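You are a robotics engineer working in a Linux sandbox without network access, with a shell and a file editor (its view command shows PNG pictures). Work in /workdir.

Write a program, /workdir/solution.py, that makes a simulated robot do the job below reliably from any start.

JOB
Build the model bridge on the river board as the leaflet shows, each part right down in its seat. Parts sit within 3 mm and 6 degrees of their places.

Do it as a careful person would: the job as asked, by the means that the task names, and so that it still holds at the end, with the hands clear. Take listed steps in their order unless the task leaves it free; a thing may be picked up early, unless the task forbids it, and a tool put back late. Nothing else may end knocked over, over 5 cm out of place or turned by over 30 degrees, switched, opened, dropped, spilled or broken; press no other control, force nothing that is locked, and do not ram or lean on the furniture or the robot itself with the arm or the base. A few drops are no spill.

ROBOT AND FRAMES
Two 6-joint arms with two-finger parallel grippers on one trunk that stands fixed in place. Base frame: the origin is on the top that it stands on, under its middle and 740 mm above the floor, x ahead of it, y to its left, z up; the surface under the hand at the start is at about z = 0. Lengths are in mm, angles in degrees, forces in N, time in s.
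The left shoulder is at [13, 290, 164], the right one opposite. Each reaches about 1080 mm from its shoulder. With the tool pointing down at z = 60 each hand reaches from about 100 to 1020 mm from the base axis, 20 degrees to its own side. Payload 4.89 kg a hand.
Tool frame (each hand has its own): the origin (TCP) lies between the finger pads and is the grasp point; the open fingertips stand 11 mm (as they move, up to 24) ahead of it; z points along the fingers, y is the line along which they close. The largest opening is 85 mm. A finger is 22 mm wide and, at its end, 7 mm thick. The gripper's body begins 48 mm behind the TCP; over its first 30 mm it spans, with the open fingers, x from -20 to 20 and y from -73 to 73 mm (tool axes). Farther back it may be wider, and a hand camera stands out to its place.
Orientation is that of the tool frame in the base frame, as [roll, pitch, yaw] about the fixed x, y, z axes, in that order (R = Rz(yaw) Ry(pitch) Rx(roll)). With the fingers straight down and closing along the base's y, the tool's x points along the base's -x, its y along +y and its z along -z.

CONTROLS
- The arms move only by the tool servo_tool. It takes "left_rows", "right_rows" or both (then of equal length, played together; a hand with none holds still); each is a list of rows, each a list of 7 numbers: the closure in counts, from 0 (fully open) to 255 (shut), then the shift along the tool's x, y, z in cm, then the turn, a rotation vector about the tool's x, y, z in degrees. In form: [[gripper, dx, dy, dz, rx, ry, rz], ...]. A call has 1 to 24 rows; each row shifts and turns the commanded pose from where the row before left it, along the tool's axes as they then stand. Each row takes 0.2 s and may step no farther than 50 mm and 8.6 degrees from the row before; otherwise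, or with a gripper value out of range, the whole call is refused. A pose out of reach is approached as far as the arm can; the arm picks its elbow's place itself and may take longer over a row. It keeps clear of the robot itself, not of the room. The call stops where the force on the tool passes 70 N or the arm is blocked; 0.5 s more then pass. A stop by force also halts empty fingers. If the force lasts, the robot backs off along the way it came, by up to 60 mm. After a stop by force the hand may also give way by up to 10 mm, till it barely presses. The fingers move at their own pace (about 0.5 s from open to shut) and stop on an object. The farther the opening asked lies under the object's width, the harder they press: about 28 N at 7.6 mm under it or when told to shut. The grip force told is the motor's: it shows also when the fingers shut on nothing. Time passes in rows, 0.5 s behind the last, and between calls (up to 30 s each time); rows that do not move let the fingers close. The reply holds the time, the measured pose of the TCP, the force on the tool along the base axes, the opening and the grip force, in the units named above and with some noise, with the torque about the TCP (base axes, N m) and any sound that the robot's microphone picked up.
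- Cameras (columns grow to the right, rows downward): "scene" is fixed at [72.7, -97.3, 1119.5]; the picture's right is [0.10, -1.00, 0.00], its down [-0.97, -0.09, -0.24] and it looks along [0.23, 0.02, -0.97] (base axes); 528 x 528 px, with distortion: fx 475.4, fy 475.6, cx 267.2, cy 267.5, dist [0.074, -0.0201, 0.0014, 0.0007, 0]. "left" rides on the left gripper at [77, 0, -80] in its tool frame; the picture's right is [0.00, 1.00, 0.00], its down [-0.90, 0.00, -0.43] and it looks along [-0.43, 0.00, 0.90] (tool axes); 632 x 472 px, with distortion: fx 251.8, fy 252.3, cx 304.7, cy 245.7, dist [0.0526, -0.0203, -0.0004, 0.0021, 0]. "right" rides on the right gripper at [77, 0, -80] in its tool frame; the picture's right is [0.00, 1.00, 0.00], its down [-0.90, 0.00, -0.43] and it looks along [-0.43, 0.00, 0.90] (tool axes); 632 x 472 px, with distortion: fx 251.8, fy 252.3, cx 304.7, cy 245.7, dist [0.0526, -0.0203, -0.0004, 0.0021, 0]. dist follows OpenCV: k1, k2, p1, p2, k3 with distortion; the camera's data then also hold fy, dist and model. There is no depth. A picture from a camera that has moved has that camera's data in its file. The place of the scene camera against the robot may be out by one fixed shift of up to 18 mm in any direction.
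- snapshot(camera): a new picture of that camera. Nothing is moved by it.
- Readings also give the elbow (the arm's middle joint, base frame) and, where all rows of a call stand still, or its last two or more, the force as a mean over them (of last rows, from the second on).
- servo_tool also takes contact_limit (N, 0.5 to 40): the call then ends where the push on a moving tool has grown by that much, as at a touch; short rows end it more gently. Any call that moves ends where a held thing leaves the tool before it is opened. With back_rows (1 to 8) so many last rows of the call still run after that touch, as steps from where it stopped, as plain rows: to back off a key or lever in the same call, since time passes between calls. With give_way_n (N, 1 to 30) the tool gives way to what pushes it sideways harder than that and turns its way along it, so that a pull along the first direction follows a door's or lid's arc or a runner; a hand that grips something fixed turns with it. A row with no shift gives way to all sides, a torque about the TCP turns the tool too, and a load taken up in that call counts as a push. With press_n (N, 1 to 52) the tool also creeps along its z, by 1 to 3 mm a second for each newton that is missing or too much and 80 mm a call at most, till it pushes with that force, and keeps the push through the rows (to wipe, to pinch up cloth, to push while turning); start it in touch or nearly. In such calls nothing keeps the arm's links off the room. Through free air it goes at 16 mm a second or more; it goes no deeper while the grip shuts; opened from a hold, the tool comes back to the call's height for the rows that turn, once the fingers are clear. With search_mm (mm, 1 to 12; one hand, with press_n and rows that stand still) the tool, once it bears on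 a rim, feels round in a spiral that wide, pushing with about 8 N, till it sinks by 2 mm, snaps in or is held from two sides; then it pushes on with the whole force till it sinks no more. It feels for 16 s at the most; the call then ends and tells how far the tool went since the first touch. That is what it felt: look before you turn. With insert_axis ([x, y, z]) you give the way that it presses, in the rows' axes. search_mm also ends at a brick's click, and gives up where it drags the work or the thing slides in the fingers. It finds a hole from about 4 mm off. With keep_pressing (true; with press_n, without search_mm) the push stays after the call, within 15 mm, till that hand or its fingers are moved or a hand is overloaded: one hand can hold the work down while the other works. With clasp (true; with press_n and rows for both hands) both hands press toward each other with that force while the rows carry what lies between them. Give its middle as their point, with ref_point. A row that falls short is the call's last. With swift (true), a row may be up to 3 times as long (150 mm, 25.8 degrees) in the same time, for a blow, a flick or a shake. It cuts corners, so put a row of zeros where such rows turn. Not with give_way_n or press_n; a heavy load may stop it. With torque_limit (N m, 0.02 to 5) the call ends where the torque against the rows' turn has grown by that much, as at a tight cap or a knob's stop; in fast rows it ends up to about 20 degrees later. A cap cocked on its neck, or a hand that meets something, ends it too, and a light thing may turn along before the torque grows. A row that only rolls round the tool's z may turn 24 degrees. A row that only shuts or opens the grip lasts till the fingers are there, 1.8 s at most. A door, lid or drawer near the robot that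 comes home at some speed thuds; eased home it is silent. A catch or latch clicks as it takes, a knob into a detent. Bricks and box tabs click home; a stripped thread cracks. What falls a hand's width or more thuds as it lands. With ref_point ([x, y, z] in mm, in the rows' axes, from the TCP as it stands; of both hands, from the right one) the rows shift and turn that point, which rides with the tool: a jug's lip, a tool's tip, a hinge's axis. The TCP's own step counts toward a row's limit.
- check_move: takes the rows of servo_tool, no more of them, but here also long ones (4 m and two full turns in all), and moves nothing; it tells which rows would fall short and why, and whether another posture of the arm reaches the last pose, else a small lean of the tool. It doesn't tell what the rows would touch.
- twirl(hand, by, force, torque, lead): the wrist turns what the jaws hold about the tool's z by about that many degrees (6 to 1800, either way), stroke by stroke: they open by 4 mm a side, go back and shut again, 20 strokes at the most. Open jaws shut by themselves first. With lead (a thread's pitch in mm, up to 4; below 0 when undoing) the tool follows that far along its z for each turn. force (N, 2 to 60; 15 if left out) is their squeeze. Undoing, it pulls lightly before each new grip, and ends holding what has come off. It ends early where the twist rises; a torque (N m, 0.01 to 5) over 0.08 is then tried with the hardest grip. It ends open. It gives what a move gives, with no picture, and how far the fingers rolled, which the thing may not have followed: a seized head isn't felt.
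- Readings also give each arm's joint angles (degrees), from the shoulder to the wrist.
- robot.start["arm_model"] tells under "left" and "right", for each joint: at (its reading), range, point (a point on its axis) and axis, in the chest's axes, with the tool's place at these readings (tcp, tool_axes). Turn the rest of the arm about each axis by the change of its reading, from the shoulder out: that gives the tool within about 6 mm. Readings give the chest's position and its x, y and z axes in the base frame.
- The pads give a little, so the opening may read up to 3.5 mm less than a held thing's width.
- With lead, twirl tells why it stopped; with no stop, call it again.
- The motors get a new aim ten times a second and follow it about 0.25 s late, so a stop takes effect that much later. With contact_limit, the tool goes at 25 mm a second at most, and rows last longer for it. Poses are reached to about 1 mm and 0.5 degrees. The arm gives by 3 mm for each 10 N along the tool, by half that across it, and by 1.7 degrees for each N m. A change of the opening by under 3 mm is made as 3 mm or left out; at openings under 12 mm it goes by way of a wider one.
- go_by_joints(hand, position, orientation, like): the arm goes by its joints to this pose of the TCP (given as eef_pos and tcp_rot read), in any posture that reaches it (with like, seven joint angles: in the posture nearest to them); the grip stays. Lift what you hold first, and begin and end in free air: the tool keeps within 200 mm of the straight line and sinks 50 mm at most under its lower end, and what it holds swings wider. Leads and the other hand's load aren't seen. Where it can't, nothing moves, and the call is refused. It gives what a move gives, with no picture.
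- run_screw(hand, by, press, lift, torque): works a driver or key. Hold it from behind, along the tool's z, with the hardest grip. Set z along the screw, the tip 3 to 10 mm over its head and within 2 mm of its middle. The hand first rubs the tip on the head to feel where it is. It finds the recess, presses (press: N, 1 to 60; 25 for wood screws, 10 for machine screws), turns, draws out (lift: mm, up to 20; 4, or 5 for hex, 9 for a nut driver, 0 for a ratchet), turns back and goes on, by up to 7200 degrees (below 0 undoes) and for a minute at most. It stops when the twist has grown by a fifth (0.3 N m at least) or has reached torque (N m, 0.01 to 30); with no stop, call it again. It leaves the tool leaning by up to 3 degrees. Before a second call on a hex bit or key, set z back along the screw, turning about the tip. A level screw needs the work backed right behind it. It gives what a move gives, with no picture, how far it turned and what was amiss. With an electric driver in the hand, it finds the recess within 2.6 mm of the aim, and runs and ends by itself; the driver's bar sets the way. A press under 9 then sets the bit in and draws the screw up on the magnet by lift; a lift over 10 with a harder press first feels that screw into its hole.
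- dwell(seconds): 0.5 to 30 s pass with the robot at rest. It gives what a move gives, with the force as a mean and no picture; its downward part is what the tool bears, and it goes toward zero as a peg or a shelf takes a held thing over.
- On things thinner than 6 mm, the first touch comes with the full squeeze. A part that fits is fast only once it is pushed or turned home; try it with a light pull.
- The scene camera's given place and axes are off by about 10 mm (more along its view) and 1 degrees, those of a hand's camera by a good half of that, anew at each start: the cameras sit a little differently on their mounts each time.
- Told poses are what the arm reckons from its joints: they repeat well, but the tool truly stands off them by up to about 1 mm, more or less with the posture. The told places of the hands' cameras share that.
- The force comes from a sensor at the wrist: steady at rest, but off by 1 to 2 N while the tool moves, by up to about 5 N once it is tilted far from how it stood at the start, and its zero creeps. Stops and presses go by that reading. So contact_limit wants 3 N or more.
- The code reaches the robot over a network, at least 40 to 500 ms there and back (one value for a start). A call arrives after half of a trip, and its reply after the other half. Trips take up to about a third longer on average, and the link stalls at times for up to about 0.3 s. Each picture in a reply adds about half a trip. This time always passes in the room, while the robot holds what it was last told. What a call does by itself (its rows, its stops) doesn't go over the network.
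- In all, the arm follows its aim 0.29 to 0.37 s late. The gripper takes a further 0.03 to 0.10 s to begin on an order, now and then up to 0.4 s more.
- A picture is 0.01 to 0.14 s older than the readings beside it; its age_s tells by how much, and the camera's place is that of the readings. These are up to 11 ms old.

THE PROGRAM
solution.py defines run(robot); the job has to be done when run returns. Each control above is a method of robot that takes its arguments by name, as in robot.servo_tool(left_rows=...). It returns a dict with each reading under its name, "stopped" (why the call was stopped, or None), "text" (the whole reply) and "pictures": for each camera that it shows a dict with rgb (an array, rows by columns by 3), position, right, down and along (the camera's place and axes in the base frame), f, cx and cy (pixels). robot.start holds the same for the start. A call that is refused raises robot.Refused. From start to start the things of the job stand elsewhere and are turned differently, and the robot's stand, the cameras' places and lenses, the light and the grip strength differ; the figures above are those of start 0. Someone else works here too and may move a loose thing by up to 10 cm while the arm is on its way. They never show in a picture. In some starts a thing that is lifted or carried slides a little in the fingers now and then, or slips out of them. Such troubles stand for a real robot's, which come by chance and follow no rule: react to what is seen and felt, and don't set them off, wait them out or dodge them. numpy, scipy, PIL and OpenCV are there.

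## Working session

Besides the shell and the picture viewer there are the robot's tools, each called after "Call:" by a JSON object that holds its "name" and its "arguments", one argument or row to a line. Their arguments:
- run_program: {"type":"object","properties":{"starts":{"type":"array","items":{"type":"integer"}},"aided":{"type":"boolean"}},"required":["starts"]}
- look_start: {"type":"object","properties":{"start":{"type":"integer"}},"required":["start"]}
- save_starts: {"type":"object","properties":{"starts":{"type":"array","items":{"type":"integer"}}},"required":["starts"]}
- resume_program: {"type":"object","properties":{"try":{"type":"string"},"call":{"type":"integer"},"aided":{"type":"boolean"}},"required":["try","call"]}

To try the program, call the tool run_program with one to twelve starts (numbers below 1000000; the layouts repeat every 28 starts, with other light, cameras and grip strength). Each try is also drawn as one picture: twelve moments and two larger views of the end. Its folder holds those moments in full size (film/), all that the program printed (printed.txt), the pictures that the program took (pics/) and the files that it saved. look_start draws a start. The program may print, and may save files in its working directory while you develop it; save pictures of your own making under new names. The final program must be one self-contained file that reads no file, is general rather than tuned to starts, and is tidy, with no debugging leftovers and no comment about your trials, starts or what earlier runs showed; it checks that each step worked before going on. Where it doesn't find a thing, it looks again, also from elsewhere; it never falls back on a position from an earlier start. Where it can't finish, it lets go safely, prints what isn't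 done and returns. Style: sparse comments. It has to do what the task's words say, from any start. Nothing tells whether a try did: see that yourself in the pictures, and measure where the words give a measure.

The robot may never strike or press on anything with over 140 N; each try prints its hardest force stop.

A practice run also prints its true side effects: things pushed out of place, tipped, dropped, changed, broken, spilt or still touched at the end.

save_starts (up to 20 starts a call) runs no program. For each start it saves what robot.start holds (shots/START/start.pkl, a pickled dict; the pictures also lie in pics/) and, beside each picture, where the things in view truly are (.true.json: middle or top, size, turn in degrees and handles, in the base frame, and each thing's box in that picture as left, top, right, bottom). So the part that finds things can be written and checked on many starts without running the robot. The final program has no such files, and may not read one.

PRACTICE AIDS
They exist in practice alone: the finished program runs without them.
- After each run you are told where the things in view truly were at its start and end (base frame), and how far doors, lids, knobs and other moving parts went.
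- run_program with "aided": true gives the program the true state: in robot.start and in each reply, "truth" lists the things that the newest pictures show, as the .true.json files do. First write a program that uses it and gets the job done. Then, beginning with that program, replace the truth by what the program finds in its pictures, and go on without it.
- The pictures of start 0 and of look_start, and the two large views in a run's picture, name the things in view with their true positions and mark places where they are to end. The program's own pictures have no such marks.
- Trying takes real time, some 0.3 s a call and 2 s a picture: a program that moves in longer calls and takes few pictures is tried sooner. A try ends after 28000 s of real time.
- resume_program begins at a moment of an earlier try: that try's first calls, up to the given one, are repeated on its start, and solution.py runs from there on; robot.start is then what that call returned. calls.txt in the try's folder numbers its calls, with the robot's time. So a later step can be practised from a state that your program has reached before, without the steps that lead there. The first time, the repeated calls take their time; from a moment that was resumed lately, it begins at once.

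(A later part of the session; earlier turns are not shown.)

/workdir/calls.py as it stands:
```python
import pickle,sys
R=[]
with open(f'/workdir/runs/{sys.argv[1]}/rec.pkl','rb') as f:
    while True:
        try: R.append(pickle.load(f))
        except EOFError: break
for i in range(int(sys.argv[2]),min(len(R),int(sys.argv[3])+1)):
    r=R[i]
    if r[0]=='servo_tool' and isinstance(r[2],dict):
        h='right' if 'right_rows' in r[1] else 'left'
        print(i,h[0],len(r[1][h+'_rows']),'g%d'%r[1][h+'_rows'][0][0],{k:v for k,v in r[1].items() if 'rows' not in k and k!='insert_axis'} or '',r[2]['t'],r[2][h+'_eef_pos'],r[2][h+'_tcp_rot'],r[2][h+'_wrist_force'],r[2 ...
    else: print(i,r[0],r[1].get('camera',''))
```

Call:
{"name": "run_program", "arguments": {
  "starts": [148,149,150,151,152,153,154,155,156,157,158,159]
}}

```text
start 148: the program ran to its end; ended at 570 s after 320 calls; force stops 0; side effects: none; picture: runs/046_start148/film.png
truly, at the start (base frame, mm): river board middle [270.0, 62.0, 10.0], turned -93.0 degrees; bridge pier middle [437.0, 184.0, 23.0], turned 163.0 degrees; road ramp middle [359.0, -237.0, 24.0], turned -161.0 degrees; bridge pier middle [51.0, 183.0, 23.0], turned 147.0 degrees; road ramp middle [199.0, -280.0, 24.0], turned -3.0 degrees; road deck middle [372.0, 359.0, 7.0], turned 1.0 degrees; bridge truss middle [392.0, 28.0, 48.0], turned -94.0 degrees; bridge truss middle [436.0, 24.0, 48.0], turned -94.0 degrees; cross beam middle [496.0, -344.0, 10.0], turned -142.0 degrees; cross beam middle [434.0, -114.0, 10.0], turned -104.0 degrees; cross beam middle [500.0, -249.0, 10.0], turned 103.0 degrees; leaflet middle [594.0, 38.0, 133.0], turned -93.0 degrees; truss holder middle [414.0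, 26.0, 13.0], turned -94.0 degrees
truly, at the end (base frame, mm): river board middle [270.0, 62.0, 10.0], turned -93.0 degrees; bridge pier middle [275.0, 150.0, 37.0], turned 87.0 degrees; road ramp middle [261.0, -97.0, 38.0], turned 87.0 degrees; bridge pier middle [266.0, -26.0, 37.0], turned 87.0 degrees; road ramp middle [280.0, 221.0, 38.0], turned -93.0 degrees; road deck middle [271.0, 61.0, 55.0], turned 87.0 degrees; bridge truss middle [249.0, 62.0, 89.0], turned -93.0 degrees; bridge truss middle [293.0, 60.0, 89.0], turned -93.0 degrees; cross beam middle [269.0, 19.0, 122.0], turned -93.0 degrees; cross beam middle [273.0, 103.0, 122.0], turned -93.0 degrees; cross beam middle [270.0, 61.0, 122.0], turned 87.0 degrees; truss holder middle [414.0, 26.0, 13.0], turned -94.0 degrees; leaflet middle [594.0, 38.0, 133.0], turned -93.0 degrees
the pier was not gripped
The bridge is built.

start 149: the program ran to its end; ended at 595 s after 368 calls; force stops 0; side effects: none; picture: runs/046_start149/film.png
truly, at the start (base frame, mm): river board middle [297.0, 23.0, 10.0], turned -91.0 degrees; road ramp middle [117.0, 36.0, 24.0], turned 56.0 degrees; bridge pier middle [415.0, 185.0, 23.0], turned -151.0 degrees; road ramp middle [526.0, -331.0, 24.0], turned 5.0 degrees; road deck middle [325.0, 457.0, 7.0], turned -3.0 degrees; bridge truss middle [399.0, -12.0, 48.0], turned -84.0 degrees; bridge truss middle [443.0, -7.0, 48.0], turned -84.0 degrees; cross beam middle [245.0, -307.0, 10.0], turned 89.0 degrees; cross beam middle [430.0, -246.0, 10.0], turned -93.0 degrees; cross beam middle [321.0, -262.0, 10.0], turned 120.0 degrees; leaflet middle [598.0, -37.0, 133.0], turned -92.0 degrees; truss holder middle [421.0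, -9.0, 13.0], turned -84.0 degrees
truly, at the end (base frame, mm): river board middle [306.0, 23.0, 10.0], turned -94.0 degrees; bridge pier middle [312.0, 111.0, 37.0], turned -94.0 degrees; road ramp middle [317.0, 182.0, 38.0], turned -94.0 degrees; bridge pier middle [300.0, -64.0, 37.0], turned -94.0 degrees; road ramp middle [294.0, -136.0, 38.0], turned 86.0 degrees; road deck middle [306.0, 23.0, 55.0], turned -94.0 degrees; bridge truss middle [284.0, 25.0, 89.0], turned -94.0 degrees; bridge truss middle [328.0, 22.0, 89.0], turned -94.0 degrees; cross beam middle [309.0, 65.0, 122.0], turned 86.0 degrees; cross beam middle [306.0, 23.0, 122.0], turned -94.0 degrees; cross beam middle [303.0, -18.0, 122.0], turned 86.0 degrees; truss holder middle [421.0, -9.0, 13.0], turned -84.0 degrees; leaflet middle [598.0, -37.0, 133.0], turned -92.0 degrees
the beam slipped out of the left hand
the ramp slipped out of the right hand
the board is not where it was
The bridge is built.

start 150: the program ran to its end; ended at 436 s after 279 calls; force stops 0; side effects: none; picture: runs/046_start150/film.png
truly, at the start (base frame, mm): river board middle [183.0, -11.0, 10.0], turned -91.0 degrees; bridge pier middle [318.0, 187.0, 23.0], turned 100.0 degrees; road ramp middle [339.0, -204.0, 24.0], turned 168.0 degrees; bridge pier middle [302.0, 121.0, 23.0], turned -73.0 degrees; road ramp middle [352.0, -431.0, 24.0], turned 101.0 degrees; road deck middle [333.0, 344.0, 7.0], turned -110.0 degrees; bridge truss middle [290.0, -55.0, 48.0], turned -97.0 degrees; bridge truss middle [334.0, -60.0, 48.0], turned -97.0 degrees; cross beam middle [208.0, -317.0, 10.0], turned 130.0 degrees; cross beam middle [317.0, -284.0, 10.0], turned 13.0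 degrees; cross beam middle [458.0, -313.0, 10.0], turned -23.0 degrees; leaflet middle [555.0, -44.0, 133.0], turned -88.0 degrees; truss holder middle [312.0, -58.0, 13.0], turned -97.0 degrees
truly, at the end (base frame, mm): river board middle [182.0, -11.0, 10.0], turned -91.0 degrees; bridge pier middle [183.0, 77.0, 37.0], turned 89.0 degrees; road ramp middle [185.0, 148.0, 38.0], turned -91.0 degrees; bridge pier middle [180.0, -99.0, 37.0], turned -91.0 degrees; road ramp middle [179.0, -171.0, 38.0], turned 89.0 degrees; road deck middle [181.0, -11.0, 55.0], turned -91.0 degrees; bridge truss middle [159.0, -10.0, 89.0], turned -91.0 degrees; bridge truss middle [203.0, -11.0, 89.0], turned -91.0 degrees; cross beam middle [182.0, 32.0, 122.0], turned 89.0 degrees; cross beam middle [181.0, -52.0, 122.0], turned 89.0 degrees; cross beam middle [181.0, -10.0, 122.0], turned -91.0 degrees; truss holder middle [312.0, -58.0, 13.0], turned -97.0 degrees; leaflet middle [555.0, -44.0, 133.0], turned -88.0 degrees
The bridge is built.

start 151: the program ran to its end; ended at 637 s after 334 calls; force stops 0; side effects: none; picture: runs/046_start151/film.png
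truly, at the start (base frame, mm): river board middle [200.0, -15.0, 10.0], turned -89.0 degrees; bridge pier middle [361.0, 167.0, 23.0], turned 22.0 degrees; road ramp middle [189.0, -310.0, 24.0], turned -170.0 degrees; bridge pier middle [226.0, 282.0, 23.0], turned -50.0 degrees; road ramp middle [289.0, -453.0, 24.0], turned 159.0 degrees; road deck middle [274.0, 365.0, 7.0], turned 3.0 degrees; bridge truss middle [303.0, -24.0, 48.0], turned -83.0 degrees; bridge truss middle [347.0, -19.0, 48.0], turned -83.0 degrees; cross beam middle [504.0, -241.0, 10.0], turned 89.0 degrees; cross beam middle [372.0, -362.0, 10.0], turned 160.0 degrees; cross beam middle [361.0, -147.0, 10.0], turned 52.0 degrees; leaflet middle [557.0, 30.0, 133.0], turned -91.0 degrees; truss holder middle [325.0, -21.0, 13.0], turned -83.0 degrees
truly, at the end (base frame, mm): river board middle [199.0, -17.0, 10.0], turned -90.0 degrees; bridge pier middle [199.0, 72.0, 37.0], turned 90.0 degrees; road ramp middle [200.0, -176.0, 38.0], turned 90.0 degrees; bridge pier middle [199.0, -104.0, 37.0], turned -90.0 degrees; road ramp middle [198.0, 143.0, 38.0], turned -90.0 degrees; road deck middle [199.0, -16.0, 55.0], turned 90.0 degrees; bridge truss middle [221.0, -16.0, 89.0], turned -90.0 degrees; bridge truss middle [177.0, -16.0, 89.0], turned -90.0 degrees; cross beam middle [198.0, 26.0, 122.0], turned 90.0 degrees; cross beam middle [199.0, -58.0, 122.0], turned 90.0 degrees; cross beam middle [199.0, -16.0, 122.0], turned 90.0 degrees; truss holder middle [325.0, -21.0, 13.0], turned -83.0 degrees; leaflet middle [557.0, 30.0, 133.0], turned -91.0 degrees
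The bridge is built.

start 152: the program ran to its end; ended at 534 s after 290 calls; force stops 0; side effects: none; picture: runs/046_start152/film.png
truly, at the start (base frame, mm): river board middle [275.0, -30.0, 10.0], turned -90.0 degrees; bridge pier middle [236.0, 279.0, 23.0], turned 167.0 degrees; road ramp middle [92.0, -197.0, 24.0], turned -17.0 degrees; bridge pier middle [441.0, 111.0, 23.0], turned -32.0 degrees; road ramp middle [415.0, -186.0, 24.0], turned 148.0 degrees; road deck middle [405.0, 354.0, 7.0], turned -58.0 degrees; bridge truss middle [413.0, -26.0, 48.0], turned -93.0 degrees; bridge truss middle [457.0, -28.0, 48.0], turned -93.0 degrees; cross beam middle [178.0, 53.0, 10.0], turned -34.0 degrees; cross beam middle [322.0, -388.0, 10.0], turned 17.0 degrees; cross beam middle [528.0, -316.0, 10.0], turned -130.0 degrees; leaflet middle [600.0, -34.0, 133.0], turned -89.0 degrees; truss holder middle [435.0, -27.0, 13.0], turned -93.0 degrees
truly, at the end (base frame, mm): river board middle [275.0, -31.0, 10.0], turned -90.0 degrees; bridge pier middle [274.0, -118.0, 37.0], turned 90.0 degrees; road ramp middle [276.0, 129.0, 38.0], turned -90.0 degrees; bridge pier middle [275.0, 58.0, 37.0], turned -90.0 degrees; road ramp middle [275.0, -190.0, 38.0], turned 90.0 degrees; road deck middle [275.0, -30.0, 55.0], turned -90.0 degrees; bridge truss middle [297.0, -30.0, 89.0], turned -90.0 degrees; bridge truss middle [253.0, -30.0, 89.0], turned -90.0 degrees; cross beam middle [275.0, 12.0, 122.0], turned -90.0 degrees; cross beam middle [275.0, -72.0, 122.0], turned 89.0 degrees; cross beam middle [275.0, -30.0, 122.0], turned -90.0 degrees; truss holder middle [435.0, -27.0, 13.0], turned -93.0 degrees; antler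 piece middle [315.0, 499.0, 56.0], turned -90.0 degrees; moose muzzle middle [315.0, 537.0, 38.0], turned -90.0 degrees; leaflet middle [600.0, -34.0, 133.0], turned -89.0 degrees; fir sapling middle [315.0, 575.0, 44.0], turned -90.0 degrees
The bridge is built.

start 153: the program ran to its end; ended at 853 s after 519 calls; force stops 0; side effects: none; picture: runs/046_start153/film.png
truly, at the start (base frame, mm): river board middle [238.0, -382.0, 10.0], turned -85.0 degrees; bridge pier middle [342.0, -63.0, 23.0], turned -148.0 degrees; road ramp middle [459.0, -799.0, 24.0], turned 149.0 degrees; bridge pier middle [456.0, -162.0, 23.0], turned 156.0 degrees; road ramp middle [172.0, -743.0, 24.0], turned 150.0 degrees; road deck middle [238.0, 47.0, 7.0], turned -8.0 degrees; bridge truss middle [351.0, -386.0, 48.0], turned -87.0 degrees; bridge truss middle [395.0, -383.0, 48.0], turned -87.0 degrees; cross beam middle [358.0, -237.0, 10.0], turned -57.0 degrees; cross beam middle [365.0, -630.0, 10.0], turned -44.0 degrees; cross beam middle [290.0, -804.0, 10.0], turned 47.0 degrees; antler piece middle [315.0, 149.0, 56.0], turned -90.0 degrees; moose muzzle middle [315.0, 187.0, 38.0], turned -90.0 degrees; fir sapling middle [315.0, 225.0, 44.0], turned -90.0 degrees; slotted holder middle [315.0, 225.0, 13.0], turned -90.0 degrees; moose scarf middle [315.0, 263.0, 43.0], turned -90.0 degrees
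truly, at the end (base frame, mm): river board middle [239.0, -383.0, 10.0], turned -86.0 degrees; road ramp middle [251.0, -543.0, 38.0], turned 94.0 degrees; bridge pier middle [245.0, -471.0, 37.0], turned 94.0 degrees; road ramp middle [227.0, -224.0, 38.0], turned -86.0 degrees; road deck middle [238.0, -384.0, 55.0], turned -86.0 degrees; bridge truss middle [260.0, -382.0, 89.0], turned -86.0 degrees; bridge truss middle [216.0, -386.0, 89.0], turned -86.0 degrees; cross beam middle [235.0, -342.0, 122.0], turned -86.0 degrees; cross beam middle [241.0, -426.0, 122.0], turned 94.0 degrees; cross beam middle [238.0, -384.0, 122.0], turned 94.0 degrees; truss holder middle [374.0, -385.0, 13.0], turned -87.0 degrees; leaflet middle [604.0, 490.0, 133.0], turned -90.0 degrees; leaflet middle [604.0, -359.0, 133.0], turned -89.0 degrees
the beam slipped out of the right hand
the beam was not gripped
no way was found to bring a beam to its seat
The bridge is built.

start 154: the program ran to its end; ended at 451 s after 286 calls; force stops 0; side effects: none; picture: runs/046_start154/film.png
truly, at the start (base frame, mm): river board middle [285.0, 2.0, 10.0], turned -90.0 degrees; bridge pier middle [100.0, 279.0, 23.0], turned -161.0 degrees; road ramp middle [559.0, -345.0, 24.0], turned -142.0 degrees; bridge pier middle [425.0, 181.0, 23.0], turned -166.0 degrees; road ramp middle [189.0, -379.0, 24.0], turned 59.0 degrees; road deck middle [450.0, 341.0, 7.0], turned 160.0 degrees; bridge truss middle [386.0, 30.0, 48.0], turned -92.0 degrees; bridge truss middle [430.0, 28.0, 48.0], turned -92.0 degrees; cross beam middle [418.0, -112.0, 10.0], turned -104.0 degrees; cross beam middle [138.0, -193.0, 10.0], turned -134.0 degrees; cross beam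 middle [459.0, -246.0, 10.0], turned 155.0 degrees; leaflet middle [603.0, -59.0, 133.0], turned -90.0 degrees; truss holder middle [408.0, 29.0, 13.0], turned -92.0 degrees
truly, at the end (base frame, mm): river board middle [285.0, 3.0, 10.0], turned -91.0 degrees; bridge pier middle [285.0, -86.0, 37.0], turned -91.0 degrees; road ramp middle [287.0, 162.0, 38.0], turned -91.0 degrees; bridge pier middle [287.0, 90.0, 37.0], turned -91.0 degrees; road ramp middle [284.0, -157.0, 38.0], turned 90.0 degrees; road deck middle [285.0, 2.0, 55.0], turned 89.0 degrees; bridge truss middle [263.0, 2.0, 89.0], turned -91.0 degrees; bridge truss middle [308.0, 1.0, 89.0], turned -90.0 degrees; cross beam middle [285.0, 2.0, 122.0], turned -90.0 degrees; cross beam middle [286.0, 44.0, 122.0], turned -90.0 degrees; cross beam middle [285.0, -40.0, 122.0], turned 90.0 degrees; truss holder middle [408.0, 29.0, 13.0], turned -92.0 degrees; leaflet middle [603.0, -59.0, 133.0], turned -90.0 degrees
the pier is no longer where it was
The bridge is built.

start 155: the program ran to its end; ended at 420 s after 275 calls; force stops 0; side effects: none; picture: runs/046_start155/film.png
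truly, at the start (base frame, mm): river board middle [204.0, 42.0, 10.0], turned -82.0 degrees; road ramp middle [212.0, -306.0, 24.0], turned 26.0 degrees; bridge pier middle [357.0, 198.0, 23.0], turned 140.0 degrees; road ramp middle [344.0, -421.0, 24.0], turned 159.0 degrees; road deck middle [333.0, 415.0, 7.0], turned 3.0 degrees; bridge truss middle [349.0, 39.0, 48.0], turned -93.0 degrees; bridge truss middle [393.0, 37.0, 48.0], turned -93.0 degrees; cross beam middle [381.0, -136.0, 10.0], turned -57.0 degrees; cross beam middle [336.0, -329.0, 10.0], turned -47.0 degrees; cross beam middle [380.0, -279.0, 10.0], turned 92.0 degrees; leaflet middle [532.0, -91.0, 133.0], turned -88.0 degrees; truss holder middle [371.0, 38.0, 13.0], turned -93.0 degrees
truly, at the end (base frame, mm): river board middle [205.0, 42.0, 10.0], turned -82.0 degrees; bridge pier middle [216.0, -45.0, 37.0], turned -82.0 degrees; road ramp middle [184.0, 200.0, 38.0], turned -82.0 degrees; bridge pier middle [193.0, 129.0, 37.0], turned 98.0 degrees; road ramp middle [226.0, -116.0, 38.0], turned 98.0 degrees; road deck middle [204.0, 42.0, 55.0], turned -82.0 degrees; bridge truss middle [226.0, 45.0, 89.0], turned -82.0 degrees; bridge truss middle [183.0, 39.0, 89.0], turned -82.0 degrees; cross beam middle [198.0, 83.0, 122.0], turned -82.0 degrees; cross beam middle [210.0, 0.0, 122.0], turned -83.0 degrees; cross beam middle [204.0, 42.0, 122.0], turned 98.0 degrees; truss holder middle [371.0, 38.0, 13.0], turned -93.0 degrees; leaflet middle [532.0, -91.0, 133.0], turned -88.0 degrees
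The bridge is built.

start 156: the program ran to its end; ended at 984 s after 561 calls; force stops 0; side effects: none; picture: runs/046_start156/film.png
truly, at the start (base frame, mm): river board middle [243.0, 106.0, 10.0], turned -88.0 degrees; bridge pier middle [368.0, 221.0, 23.0], turned -154.0 degrees; road ramp middle [100.0, -147.0, 24.0], turned -130.0 degrees; bridge pier middle [129.0, 276.0, 23.0], turned -161.0 degrees; road ramp middle [204.0, -275.0, 24.0], turned -148.0 degrees; road deck middle [370.0, 495.0, 7.0], turned 2.0 degrees; bridge truss middle [357.0, -18.0, 48.0], turned -104.0 degrees; bridge truss middle [399.0, -29.0, 48.0], turned -104.0 degrees; cross beam middle [134.0, 59.0, 10.0], turned -36.0 degrees; cross beam middle [335.0, -271.0, 10.0], turned 89.0 degrees; cross beam middle [300.0, -197.0, 10.0], turned -28.0 degrees; leaflet middle [552.0, 150.0, 133.0], turned -90.0 degrees; truss holder middle [378.0, -23.0, 13.0], turned -104.0 degrees
truly, at the end (base frame, mm): river board middle [243.0, 106.0, 10.0], turned -88.0 degrees; bridge pier middle [241.0, 194.0, 37.0], turned -88.0 degrees; road ramp middle [239.0, 265.0, 38.0], turned -88.0 degrees; bridge pier middle [246.0, 18.0, 37.0], turned -88.0 degrees; road ramp middle [247.0, -54.0, 38.0], turned 92.0 degrees; road deck middle [244.0, 106.0, 55.0], turned -88.0 degrees; bridge truss middle [222.0, 106.0, 89.0], turned -89.0 degrees; bridge truss middle [266.0, 107.0, 89.0], turned -89.0 degrees; cross beam middle [243.0, 149.0, 122.0], turned -89.0 degrees; cross beam middle [244.0, 65.0, 122.0], turned 91.0 degrees; cross beam middle [244.0, 107.0, 122.0], turned -89.0 degrees; truss holder middle [378.0, -23.0, 13.0], turned -104.0 degrees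; leaflet middle [552.0, 150.0, 133.0], turned -90.0 degrees
the deck was not gripped
the deck is no longer where it was
the deck is no longer where it was
the deck slipped out of the left hand
no way was found to bring a deck to its seat
a beam does not seem to be in its seat
The bridge is built.

start 157: the program ran to its end; ended at 499 s after 308 calls; force stops 0; side effects: none; picture: runs/046_start157/film.png
truly, at the start (base frame, mm): river board middle [228.0, 31.0, 10.0], turned -79.0 degrees; bridge pier middle [362.0, 167.0, 23.0], turned -4.0 degrees; bridge pier middle [414.0, 268.0, 23.0], turned -123.0 degrees; road ramp middle [218.0, -445.0, 24.0], turned 80.0 degrees; road deck middle [364.0, 437.0, 7.0], turned -19.0 degrees; bridge truss middle [377.0, 31.0, 48.0], turned -89.0 degrees; bridge truss middle [421.0, 32.0, 48.0], turned -89.0 degrees; cross beam middle [375.0, -268.0, 10.0], turned -80.0 degrees; cross beam middle [379.0, -362.0, 10.0], turned 16.0 degrees; cross beam middle [544.0, -284.0, 10.0], turned 159.0 degrees; truss holder middle [399.0, 31.0, 13.0], turned -89.0 degrees; leaflet middle [601.0, 100.0, 133.0], turned -92.0 degrees
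truly, at the end (base frame, mm): river board middle [228.0, 33.0, 10.0], turned -79.0 degrees; bridge pier middle [245.0, -53.0, 37.0], turned -79.0 degrees; road ramp middle [199.0, 190.0, 38.0], turned -79.0 degrees; bridge pier middle [212.0, 120.0, 37.0], turned -79.0 degrees; road ramp middle [258.0, -124.0, 38.0], turned 101.0 degrees; road deck middle [228.0, 33.0, 55.0], turned -79.0 degrees; bridge truss middle [250.0, 36.0, 89.0], turned -79.0 degrees; bridge truss middle [207.0, 28.0, 89.0], turned -79.0 degrees; cross beam middle [228.0, 32.0, 122.0], turned -79.0 degrees; cross beam middle [236.0, -9.0, 122.0], turned 101.0 degrees; cross beam middle [221.0, 74.0, 122.0], turned 101.0 degrees; truss holder middle [399.0, 31.0, 13.0], turned -89.0 degrees; leaflet middle [601.0, 100.0, 133.0], turned -92.0 degrees
the deck slipped out of the left hand
The bridge is built.

start 158: the program ran to its end; ended at 577 s after 298 calls; force stops 0; side effects: moose antlers tipped; moose antlers was pushed out of place; picture: runs/046_start158/film.png
truly, at the start (base frame, mm): river board middle [294.0, 33.0, 10.0], turned -89.0 degrees; bridge pier middle [400.0, 486.0, 23.0], turned -2.0 degrees; road ramp middle [138.0, 45.0, 24.0], turned -79.0 degrees; bridge pier middle [447.0, 351.0, 23.0], turned 133.0 degrees; road ramp middle [140.0, -171.0, 24.0], turned 79.0 degrees; road deck middle [269.0, 353.0, 7.0], turned -1.0 degrees; bridge truss middle [417.0, 2.0, 48.0], turned -92.0 degrees; bridge truss middle [461.0, 0.0, 48.0], turned -92.0 degrees; cross beam middle [449.0, 177.0, 10.0], turned -157.0 degrees; cross beam middle [226.0, -306.0, 10.0], turned -167.0 degrees; cross beam middle [404.0, -256.0, 10.0], turned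 163.0 degrees; leaflet middle [597.0, 17.0, 133.0], turned -91.0 degrees; truss holder middle [439.0, 1.0, 13.0], turned -92.0 degrees
truly, at the end (base frame, mm): river board middle [294.0, 33.0, 10.0], turned -89.0 degrees; bridge pier middle [293.0, 121.0, 37.0], turned -89.0 degrees; road ramp middle [293.0, 192.0, 38.0], turned -89.0 degrees; bridge pier middle [295.0, -55.0, 37.0], turned 91.0 degrees; road ramp middle [296.0, -126.0, 38.0], turned 90.0 degrees; road deck middle [295.0, 33.0, 55.0], turned -89.0 degrees; bridge truss middle [273.0, 32.0, 89.0], turned -89.0 degrees; bridge truss middle [317.0, 33.0, 89.0], turned -89.0 degrees; cross beam middle [295.0, 74.0, 122.0], turned -89.0 degrees; cross beam middle [295.0, 32.0, 122.0], turned -89.0 degrees; cross beam middle [296.0, -9.0, 122.0], turned 91.0 degrees; truss holder middle [439.0, 1.0, 13.0], turned -92.0 degrees; leaflet middle [597.0, 17.0, 133.0], turned -91.0 degrees
The bridge is built.

start 159: the program ran to its end; ended at 635 s after 349 calls; force stops 0; side effects: none; picture: runs/046_start159/film.png
truly, at the start (base frame, mm): river board middle [268.0, 54.0, 10.0], turned -97.0 degrees; bridge pier middle [410.0, 189.0, 23.0], turned -97.0 degrees; road ramp middle [525.0, -234.0, 24.0], turned -27.0 degrees; bridge pier middle [221.0, 333.0, 23.0], turned 89.0 degrees; road ramp middle [287.0, -423.0, 24.0], turned 180.0 degrees; road deck middle [224.0, 449.0, 7.0], turned 178.0 degrees; bridge truss middle [395.0, 18.0, 48.0], turned -89.0 degrees; bridge truss middle [439.0, 19.0, 48.0], turned -89.0 degrees; cross beam middle [310.0, -256.0, 10.0], turned -137.0 degrees; cross beam middle [410.0, -191.0, 10.0], turned -41.0 degrees; cross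 beam middle [402.0, -307.0, 10.0], turned 32.0 degrees; truss holder middle [417.0, 18.0, 13.0], turned -89.0 degrees; leaflet middle [596.0, 83.0, 133.0], turned -89.0 degrees
truly, at the end (base frame, mm): river board middle [268.0, 54.0, 10.0], turned -97.0 degrees; bridge pier middle [279.0, 141.0, 37.0], turned -97.0 degrees; road ramp middle [250.0, -105.0, 38.0], turned 83.0 degrees; bridge pier middle [258.0, -34.0, 37.0], turned 83.0 degrees; road ramp middle [287.0, 213.0, 38.0], turned -96.0 degrees; road deck middle [269.0, 54.0, 55.0], turned -97.0 degrees; bridge truss middle [248.0, 56.0, 89.0], turned -97.0 degrees; bridge truss middle [291.0, 51.0, 89.0], turned -97.0 degrees; cross beam middle [265.0, 12.0, 122.0], turned -96.0 degrees; cross beam middle [274.0, 95.0, 122.0], turned -96.0 degrees; cross beam middle [270.0, 54.0, 122.0], turned 84.0 degrees; truss holder middle [417.0, 18.0, 13.0], turned -89.0 degrees; leaflet middle [596.0, 83.0, 133.0], turned -89.0 degrees
no way was found to carry the deck
the deck slipped out of the left hand
The bridge is built.
```

View /workdir/runs/046_start158/film.png

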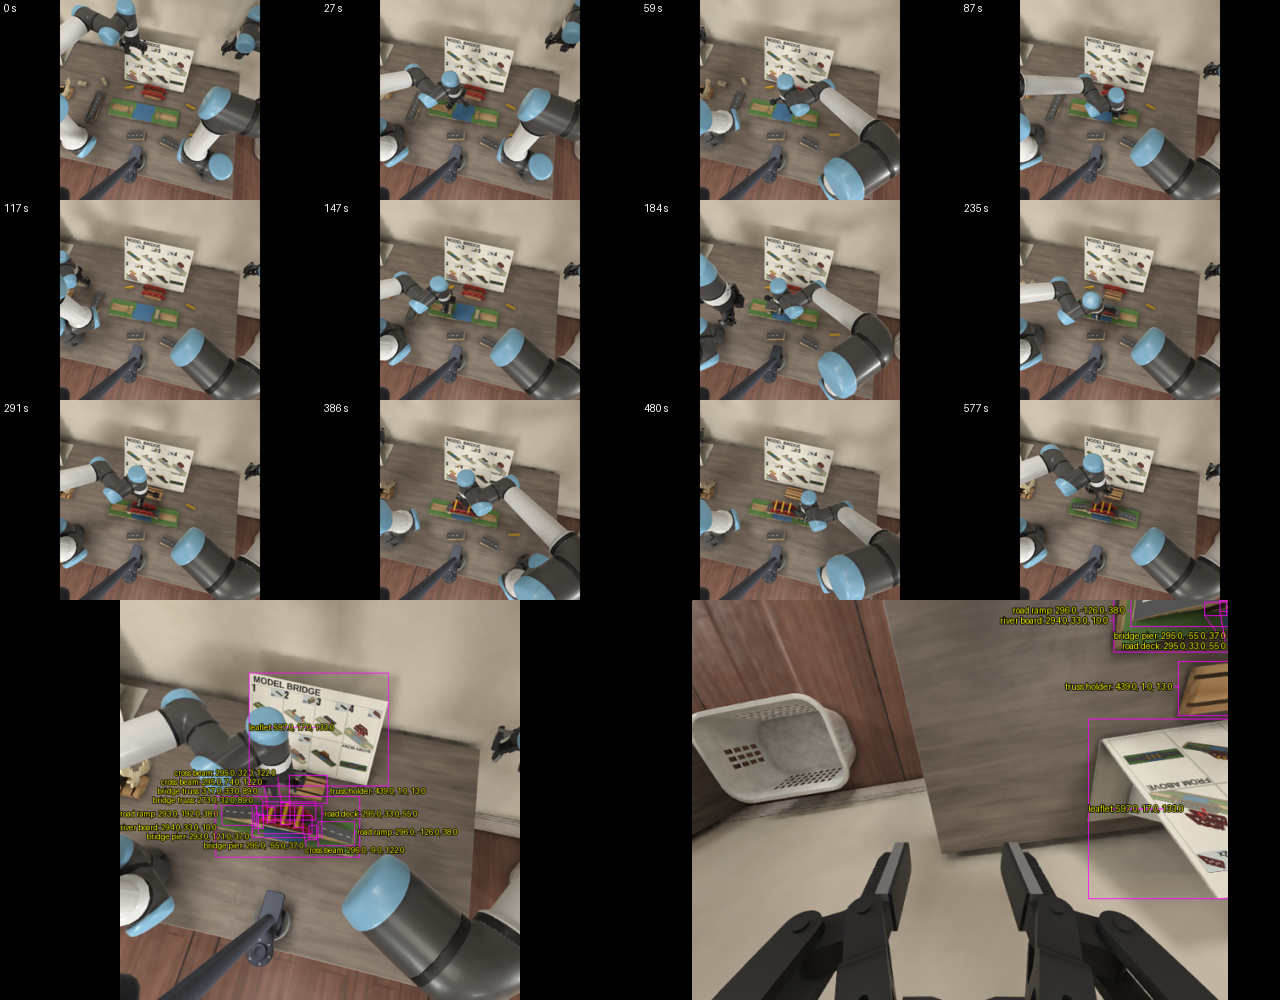

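```bash
cd /workdir && cat runs/046_start158/trace.txt | cut -c1-190 | grep -v "^#[0-9]*  \(site\|bearers\|down\|press\|slide\|right\| still\| rise\|held\)" | head -90; ls runs/046_start158 runs/046_start158/film
```

```text
#0 CHECKPOINT
#4 lookout left [260.0 0.0 325.0] 360.00
#5 board left 416 0.84 [291.5 27.9] 91.17 [0.0 -1.8 4.1 0.0 0.2 0.1]
#5 leaflet [596.6 -33.4] 0.63 0.36 0.00
#8 board left 410 0.88 [291.4 27.8] 91.21 [-0.1 -1.8 4.2 0.0 0.2 0.0]
#11 board left 242 0.90 [293.3 33.1] 91.25 [4.9 0.0 5.0 0.1 0.2 -0.0]
#14 board left 293 0.91 [293.3 33.1] 91.28 [4.9 0.1 5.0 0.1 0.2 -0.1]
#17 board left 188 0.90 [293.3 33.2] 91.24 [5.1 -0.1 5.0 0.1 0.2 -0.0]
#22 board right 410 0.88 [293.3 33.2] 91.15 [-2.7 -1.3 1.3 -0.5 0.3 -0.1]
#25 board right 246 0.90 [293.5 33.2] 91.13 [-2.5 -1.9 0.9 -0.6 0.3 -0.1]
#28 board right 301 0.90 [293.5 33.2] 91.16 [-3.1 -1.9 0.9 -0.6 0.3 -0.1]
#31 board right 189 0.89 [293.6 33.2] 91.19 [-3.3 -1.9 1.0 -0.6 0.4 -0.2]
#31 leaflet [617.5 -12.1] 0.17 0.43 0.00
#31 leaflet [631.5 -3.4] 0.20 0.39 0.00
#31 leaflet [600.0 15.4] 0.48 0.38 0.00
#31 found rack [439.3 1.6] 87.84 0.51 0.79 1.00
#31 found deck [267.4 352.3] -0.36 0.67 0.65 1.00
#31 found ramp [137.8 44.4] -79.00 0.85 0.68 1.00
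#31 found ramp [141.2 -171.2] 79.42 0.77 0.87 1.00
#31 found beam [227.6 -307.3] 13.14 0.90 0.90 1.00
#31 found beam [448.4 177.4] 23.99 0.73 0.93 0.94
#31 found beam [405.1 -257.1] 163.23 0.68 0.97 1.00
#31 found pier [444.5 350.7] 133.42 0.56 0.97 1.00
#31 found pier [397.4 485.3] -1.31 0.61 0.91 0.76
#31 CHECKPOINT
#31   chart pier left 1.89 True True 38
#31 move pier left 1.89 [444.6 350.6 36.7] 223.42 0.16 44 to [295.4 -54.8 14.0] True
#37 confirm pier 0.62 0.94 1.00 174 [-1.6 -2.1 -0.4 -0.4 0.1 -0.4]
#40 took False 23.90 [0.5 -0.4 -0.5 0.2 0.0 -0.1] [0.5 0.5 -0.1]
#54 SEATED pier 178 0.71 [0.0 -0.3 0.5 -1.0 -0.3 -0.0] 0.71 [-0.0 -0.9 1.2 -1.4 -0.2 -0.0] 99.50
#54 CHECKPOINT
#54   chart pier left 3.70 True True 37
#54 move pier left 3.70 [397.4 485.4 31.7] 358.69 0.35 76 to [291.0 120.9 14.4] True
#59 confirm pier 0.68 0.97 1.00 216 [2.4 0.9 0.7 0.3 0.4 -0.6]
#64 took False 55.90 [0.6 0.1 -0.1 0.2 0.2 0.0] [0.3 0.5 -0.1]
#78 SEATED pier 177 0.68 [0.7 -0.2 1.2 -0.0 -0.2 -0.3] 0.71 [1.2 -0.3 2.3 -0.1 -0.2 -0.2] 144.80
#78 CHECKPOINT
#78   chart deck right 2.49 True True 14
#78 move deck right 2.49 [267.4 352.2 21.6] 359.64 0.16 78 to [293.8 32.7 48.6] True
#87 confirm deck 0.84 0.83 1.00 330 [2.1 0.5 0.5 -0.2 -0.0 -0.1]
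#92 took False 58.00 [3.3 -0.7 -0.8 0.2 0.0 -0.2] [0.1 -0.3 1.0]
#107 SEATED deck 330 0.89 [0.0 -0.2 0.1 -0.4 -0.1 0.1] 0.88 [0.0 -0.2 0.1 -0.5 -0.1 0.1] 201.20
#107 CHECKPOINT
#107   chart truss left 1.58 True True 38
#107 move truss left 1.58 [417.0 2.6 81.1] 87.84 0.26 26 to [273.1 33.4 53.7] True
#113 confirm rack 0.66 0.69 0.93 468 [-0.3 0.5 -0.3 0.1 -0.2 0.1]
#113  slot 0.77 282 [0.5 -0.7 -0.1 -0.8 -0.3 -0.2]
#116 took False 6.00 [0.7 0.4 0.5 -0.1 -0.1 -0.2] [0.6 0.1 0.7]
#131 SEATED truss 204 0.77 [0.5 -0.7 0.2 -1.0 -0.5 -0.0] 0.77 [0.6 -0.7 0.2 -1.1 -0.5 -0.0] 248.70
#131 CHECKPOINT
#131   chart truss left 1.65 True True 39
#131 move truss left 1.65 [460.5 0.4 81.0] 87.96 0.22 26 to [315.5 34.4 53.7] True
#135 confirm rack 0.73 0.84 0.95 414 [0.1 -0.1 -0.6 0.1 0.0 -0.0]
#135  slot 0.70 284 [0.2 -0.3 0.0 -0.4 -0.2 -0.0]
#138 took False 6.00 [-0.3 -0.2 -0.8 -0.1 0.2 -0.2] [0.7 -0.1 -0.1]
#153 SEATED truss 196 0.84 [0.2 -0.4 -0.2 -0.5 -0.2 0.3] 0.84 [0.2 -0.4 -0.1 -0.5 -0.3 0.3] 287.60
#153 CHECKPOINT
#153   chart beam left 1.92 True True 39
#153 move beam left 1.92 [448.3 177.3 28.0] 113.99 0.17 30 to [293.5 75.4 112.3] True
#157 confirm beam 0.96 0.98 1.00 190 [-0.3 -0.5 0.1 0.0 0.1 -0.6]
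#160 took False 9.90 [-0.2 0.5 0.1 -0.2 -0.1 -0.1] [0.1 0.2 0.2]
#174 SEATED beam 139 0.67 [-0.1 -0.4 -0.4 -0.2 0.1 -0.1] 0.68 [-0.6 -8.6 11.2 0.6 0.2 -0.0] 331.50
#174 CHECKPOINT
#174   chart beam right 2.10 True True 38
#174 move beam right 2.10 [405.2 -257.0 27.5] 253.23 0.16 30 to [295.5 -9.5 112.4] True
#181 confirm beam 0.96 0.94 1.00 106 [1.1 -0.2 0.5 -0.0 0.0 -0.1]
#184 took False 9.90 [0.1 0.4 0.1 -0.3 -0.0 -0.0] [0.1 -0.1 0.3]
#198 SEATED beam 111 0.69 [0.2 -0.3 0.1 -0.1 -0.1 -0.2] 0.69 [0.4 -0.7 0.7 -0.4 -0.7 -0.2] 382.80
#198 CHECKPOINT
#198   chart beam left 2.59 True True 14
#198 move beam left 2.59 [227.8 -307.2 28.1] 103.14 0.43 30 to [295.2 32.8 112.2] True
#205 confirm beam 0.94 0.96 1.00 102 [-1.7 1.4 -0.0 0.2 -0.4 0.7]
#208 took False 9.90 [0.2 0.3 -0.3 0.3 -0.1 -0.1] [0.3 0.3 0.2]
#222 SEATED beam 86 0.54 [-0.2 -0.3 0.9 0.7 -0.1 0.1] 0.60 [-0.6 -8.4 9.1 0.4 0.2 -0.0] 433.80
#222 CHECKPOINT
#222   chart ramp right 1.15 True True 39
#222 move ramp right 1.15 [143.7 -157.5 33.7] 79.42 0.13 64 to [296.9 -127.1 13.5] True
#229 confirm ramp 0.58 0.86 1.00 210 [0.7 1.0 -1.0 0.0 0.2 0.3]
#234 took False 43.90 [-0.6 0.3 0.1 -0.0 0.2 -0.2] [0.1 -0.2 0.4]
#249 SEATED ramp 192 0.75 [-0.1 -0.0 0.6 -0.2 0.3 0.2] 0.75 [-0.1 0.0 0.6 -0.1 0.5 0.2] 484.40
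#249 CHECKPOINT
#249   take ramp left 2.33 [0.0 -0.0 -1.0] [0.0 0.0 1.0]
#249   chart ramp left 4.14 True True 39
#249 move ramp left 4.14 [129.3 87.6 23.3] 281.00 0.21 64 to [160.0 80.0 0.0] False
#253 confirm ramp 0.63 0.84 1.00 216 [-0.5 0.6 0.9 -0.1 0.1 -0.1]
#258 took False 43.90 [0.3 0.1 -0.4 -0.1 -0.2 0.2] [-0.1 0.5 0.1]
#263 laid ramp [159.8 79.8 0.4 -0.1 0.1 -90.0] 0.30
#265 CHECKPOINT
#265   chart ramp left 1.18 True True 39
#265 move ramp left 1.18 [159.8 65.9 33.4] 270.00 0.00 64 to [290.5 190.8 13.7] True
runs/046_start158:
calls.txt
ck_0.pkl
ck_107.pkl
ck_131.pkl
ck_153.pkl
ck_174.pkl
ck_198.pkl
ck_222.pkl
ck_249.pkl
ck_265.pkl
ck_289.pkl
ck_31.pkl
ck_54.pkl
ck_78.pkl
film
film.png
notes.pkl
pics
printed.txt
rec.pkl
solution.py
trace.txt

runs/046_start158/film:
00_0s.png
01_27s.png
02_59s.png
03_87s.png
04_117s.png
05_147s.png
06_184s.png
07_235s.png
08_291s.png
09_386s.png
10_480s.png
11_577s.png
```

```bash
cd /workdir && ls runs/046_start158/pics | grep png | head -40 | tr '\n' ' '; python calls.py 046_start158 54 72 2>&1 | cut -c1-220; cat mont.py
```

```text
000_left.png 000_right.png 000_scene.png 006_left.png 009_left.png 013_left.png 017_left.png 020_left.png 027_right.png 031_right.png 035_right.png 038_right.png 047_left.png 056_left.png 060_left.png 069_left.png 075_left.png 086_left.png 090_left.png 098_left.png 109_right.png 120_right.png 124_right.png 133_right.png 140_left.png 148_left.png 151_left.png 161_left.png 165_left.png 173_left.png 176_left.png 185_left.png 190_left.png 199_left.png 202_left.png 209_left.png 217_right.png 226_right.png 229_right.png 235_right.png 54 snapshot left
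55 l 2 g27  102.8 [293.4, -54.4, 106.1] [-179.8, 0.3, 1.0] [0.8, -0.3, -0.9] 75.9  
56 check_move 
57 l 24 g27  109.0 [393.4, 462.5, 132.1] [-179.6, -0.1, 170.9] [0.5, -0.2, -0.4] 75.9  
58 l 6 g27  111.3 [397.8, 485.0, 92.7] [-179.8, -0.1, 178.5] [0.5, 0.2, 0.1] 75.9  
59 snapshot left
60 l 1 g27  113.4 [400.5, 485.6, 84.4] [179.9, -0.3, 178.1] [0.3, -0.1, -0.1] 75.9  
61 l 11 g27 {'contact_limit': 8} 117.0 [400.6, 486.0, 32.3] [179.8, -0.3, 178.1] [0.4, 0.3, -0.4] 75.9  
62 l 2 g75  118.7 [400.6, 486.0, 32.3] [179.8, -0.3, 178.1] [0.4, 0.4, -0.6] 60.0  
63 l 2 g96  120.1 [400.7, 486.1, 32.3] [179.8, -0.3, 178.1] [0.4, 0.7, -0.1] 55.9  
64 l 2 g255  121.8 [400.7, 486.1, 32.4] [179.8, -0.3, 178.1] [0.3, 0.4, -0.2] 55.9  
65 l 3 g255  123.4 [400.1, 485.8, 55.8] [179.8, -0.3, 178.1] [-0.1, -0.1, -1.3] 55.9  
66 check_move 
67 l 13 g255  127.6 [345.5, 121.6, 86.2] [179.6, 0.3, 91.1] [0.1, -0.1, -0.5] 55.9  
68 snapshot left
69 l 2 g255  130.1 [291.8, 120.1, 81.8] [179.7, 0.2, 90.7] [1.0, 0.0, -0.5] 55.9  
70 l 7 g255 {'contact_limit': 6} 132.5 [292.1, 120.0, 58.7] [179.7, 0.2, 90.7] [-0.2, 0.0, -0.3] 55.9  
71 snapshot left
72 l 1 g255  134.7 [292.1, 119.9, 55.7] [179.7, 0.2, 90.7] [0.0, -0.1, -0.2] 55.9  
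import sys,cv2,numpy as np
def mont(files,out,cols=3,scale=1.0):
    ims=[]
    for f in files:
        im=cv2.imread(f) if isinstance(f,str) else f.copy()
        if scale!=1: im=cv2.resize(im,None,fx=scale,fy=scale,interpolation=cv2.INTER_CUBIC if scale>1 else cv2.INTER_AREA)
        if isinstance(f,str): cv2.putText(im,f.split('/')[-1],(4,14),0,0.5,(0,255,255),1)
        ims.append(im)
    H=max(i.shape[0] for i in ims);W=max(i.shape[1] for i in ims)
    ims=[cv2.copyMakeBorder(i,0,H-i.shape[0],0,W-i.shape[1],0) for i in ims]
    while len(ims)%cols: ims.append(np.zeros_like(ims[0]))
    cv2.imwrite(out,np.vstack([np.hstack(ims[r:r+cols]) for r in range(0,len(ims),cols)]))
if __name__=='__main__':
    mont(sys.argv[4:],sys.argv[1],int(sys.argv[2]),float(sys.argv[3]))
```

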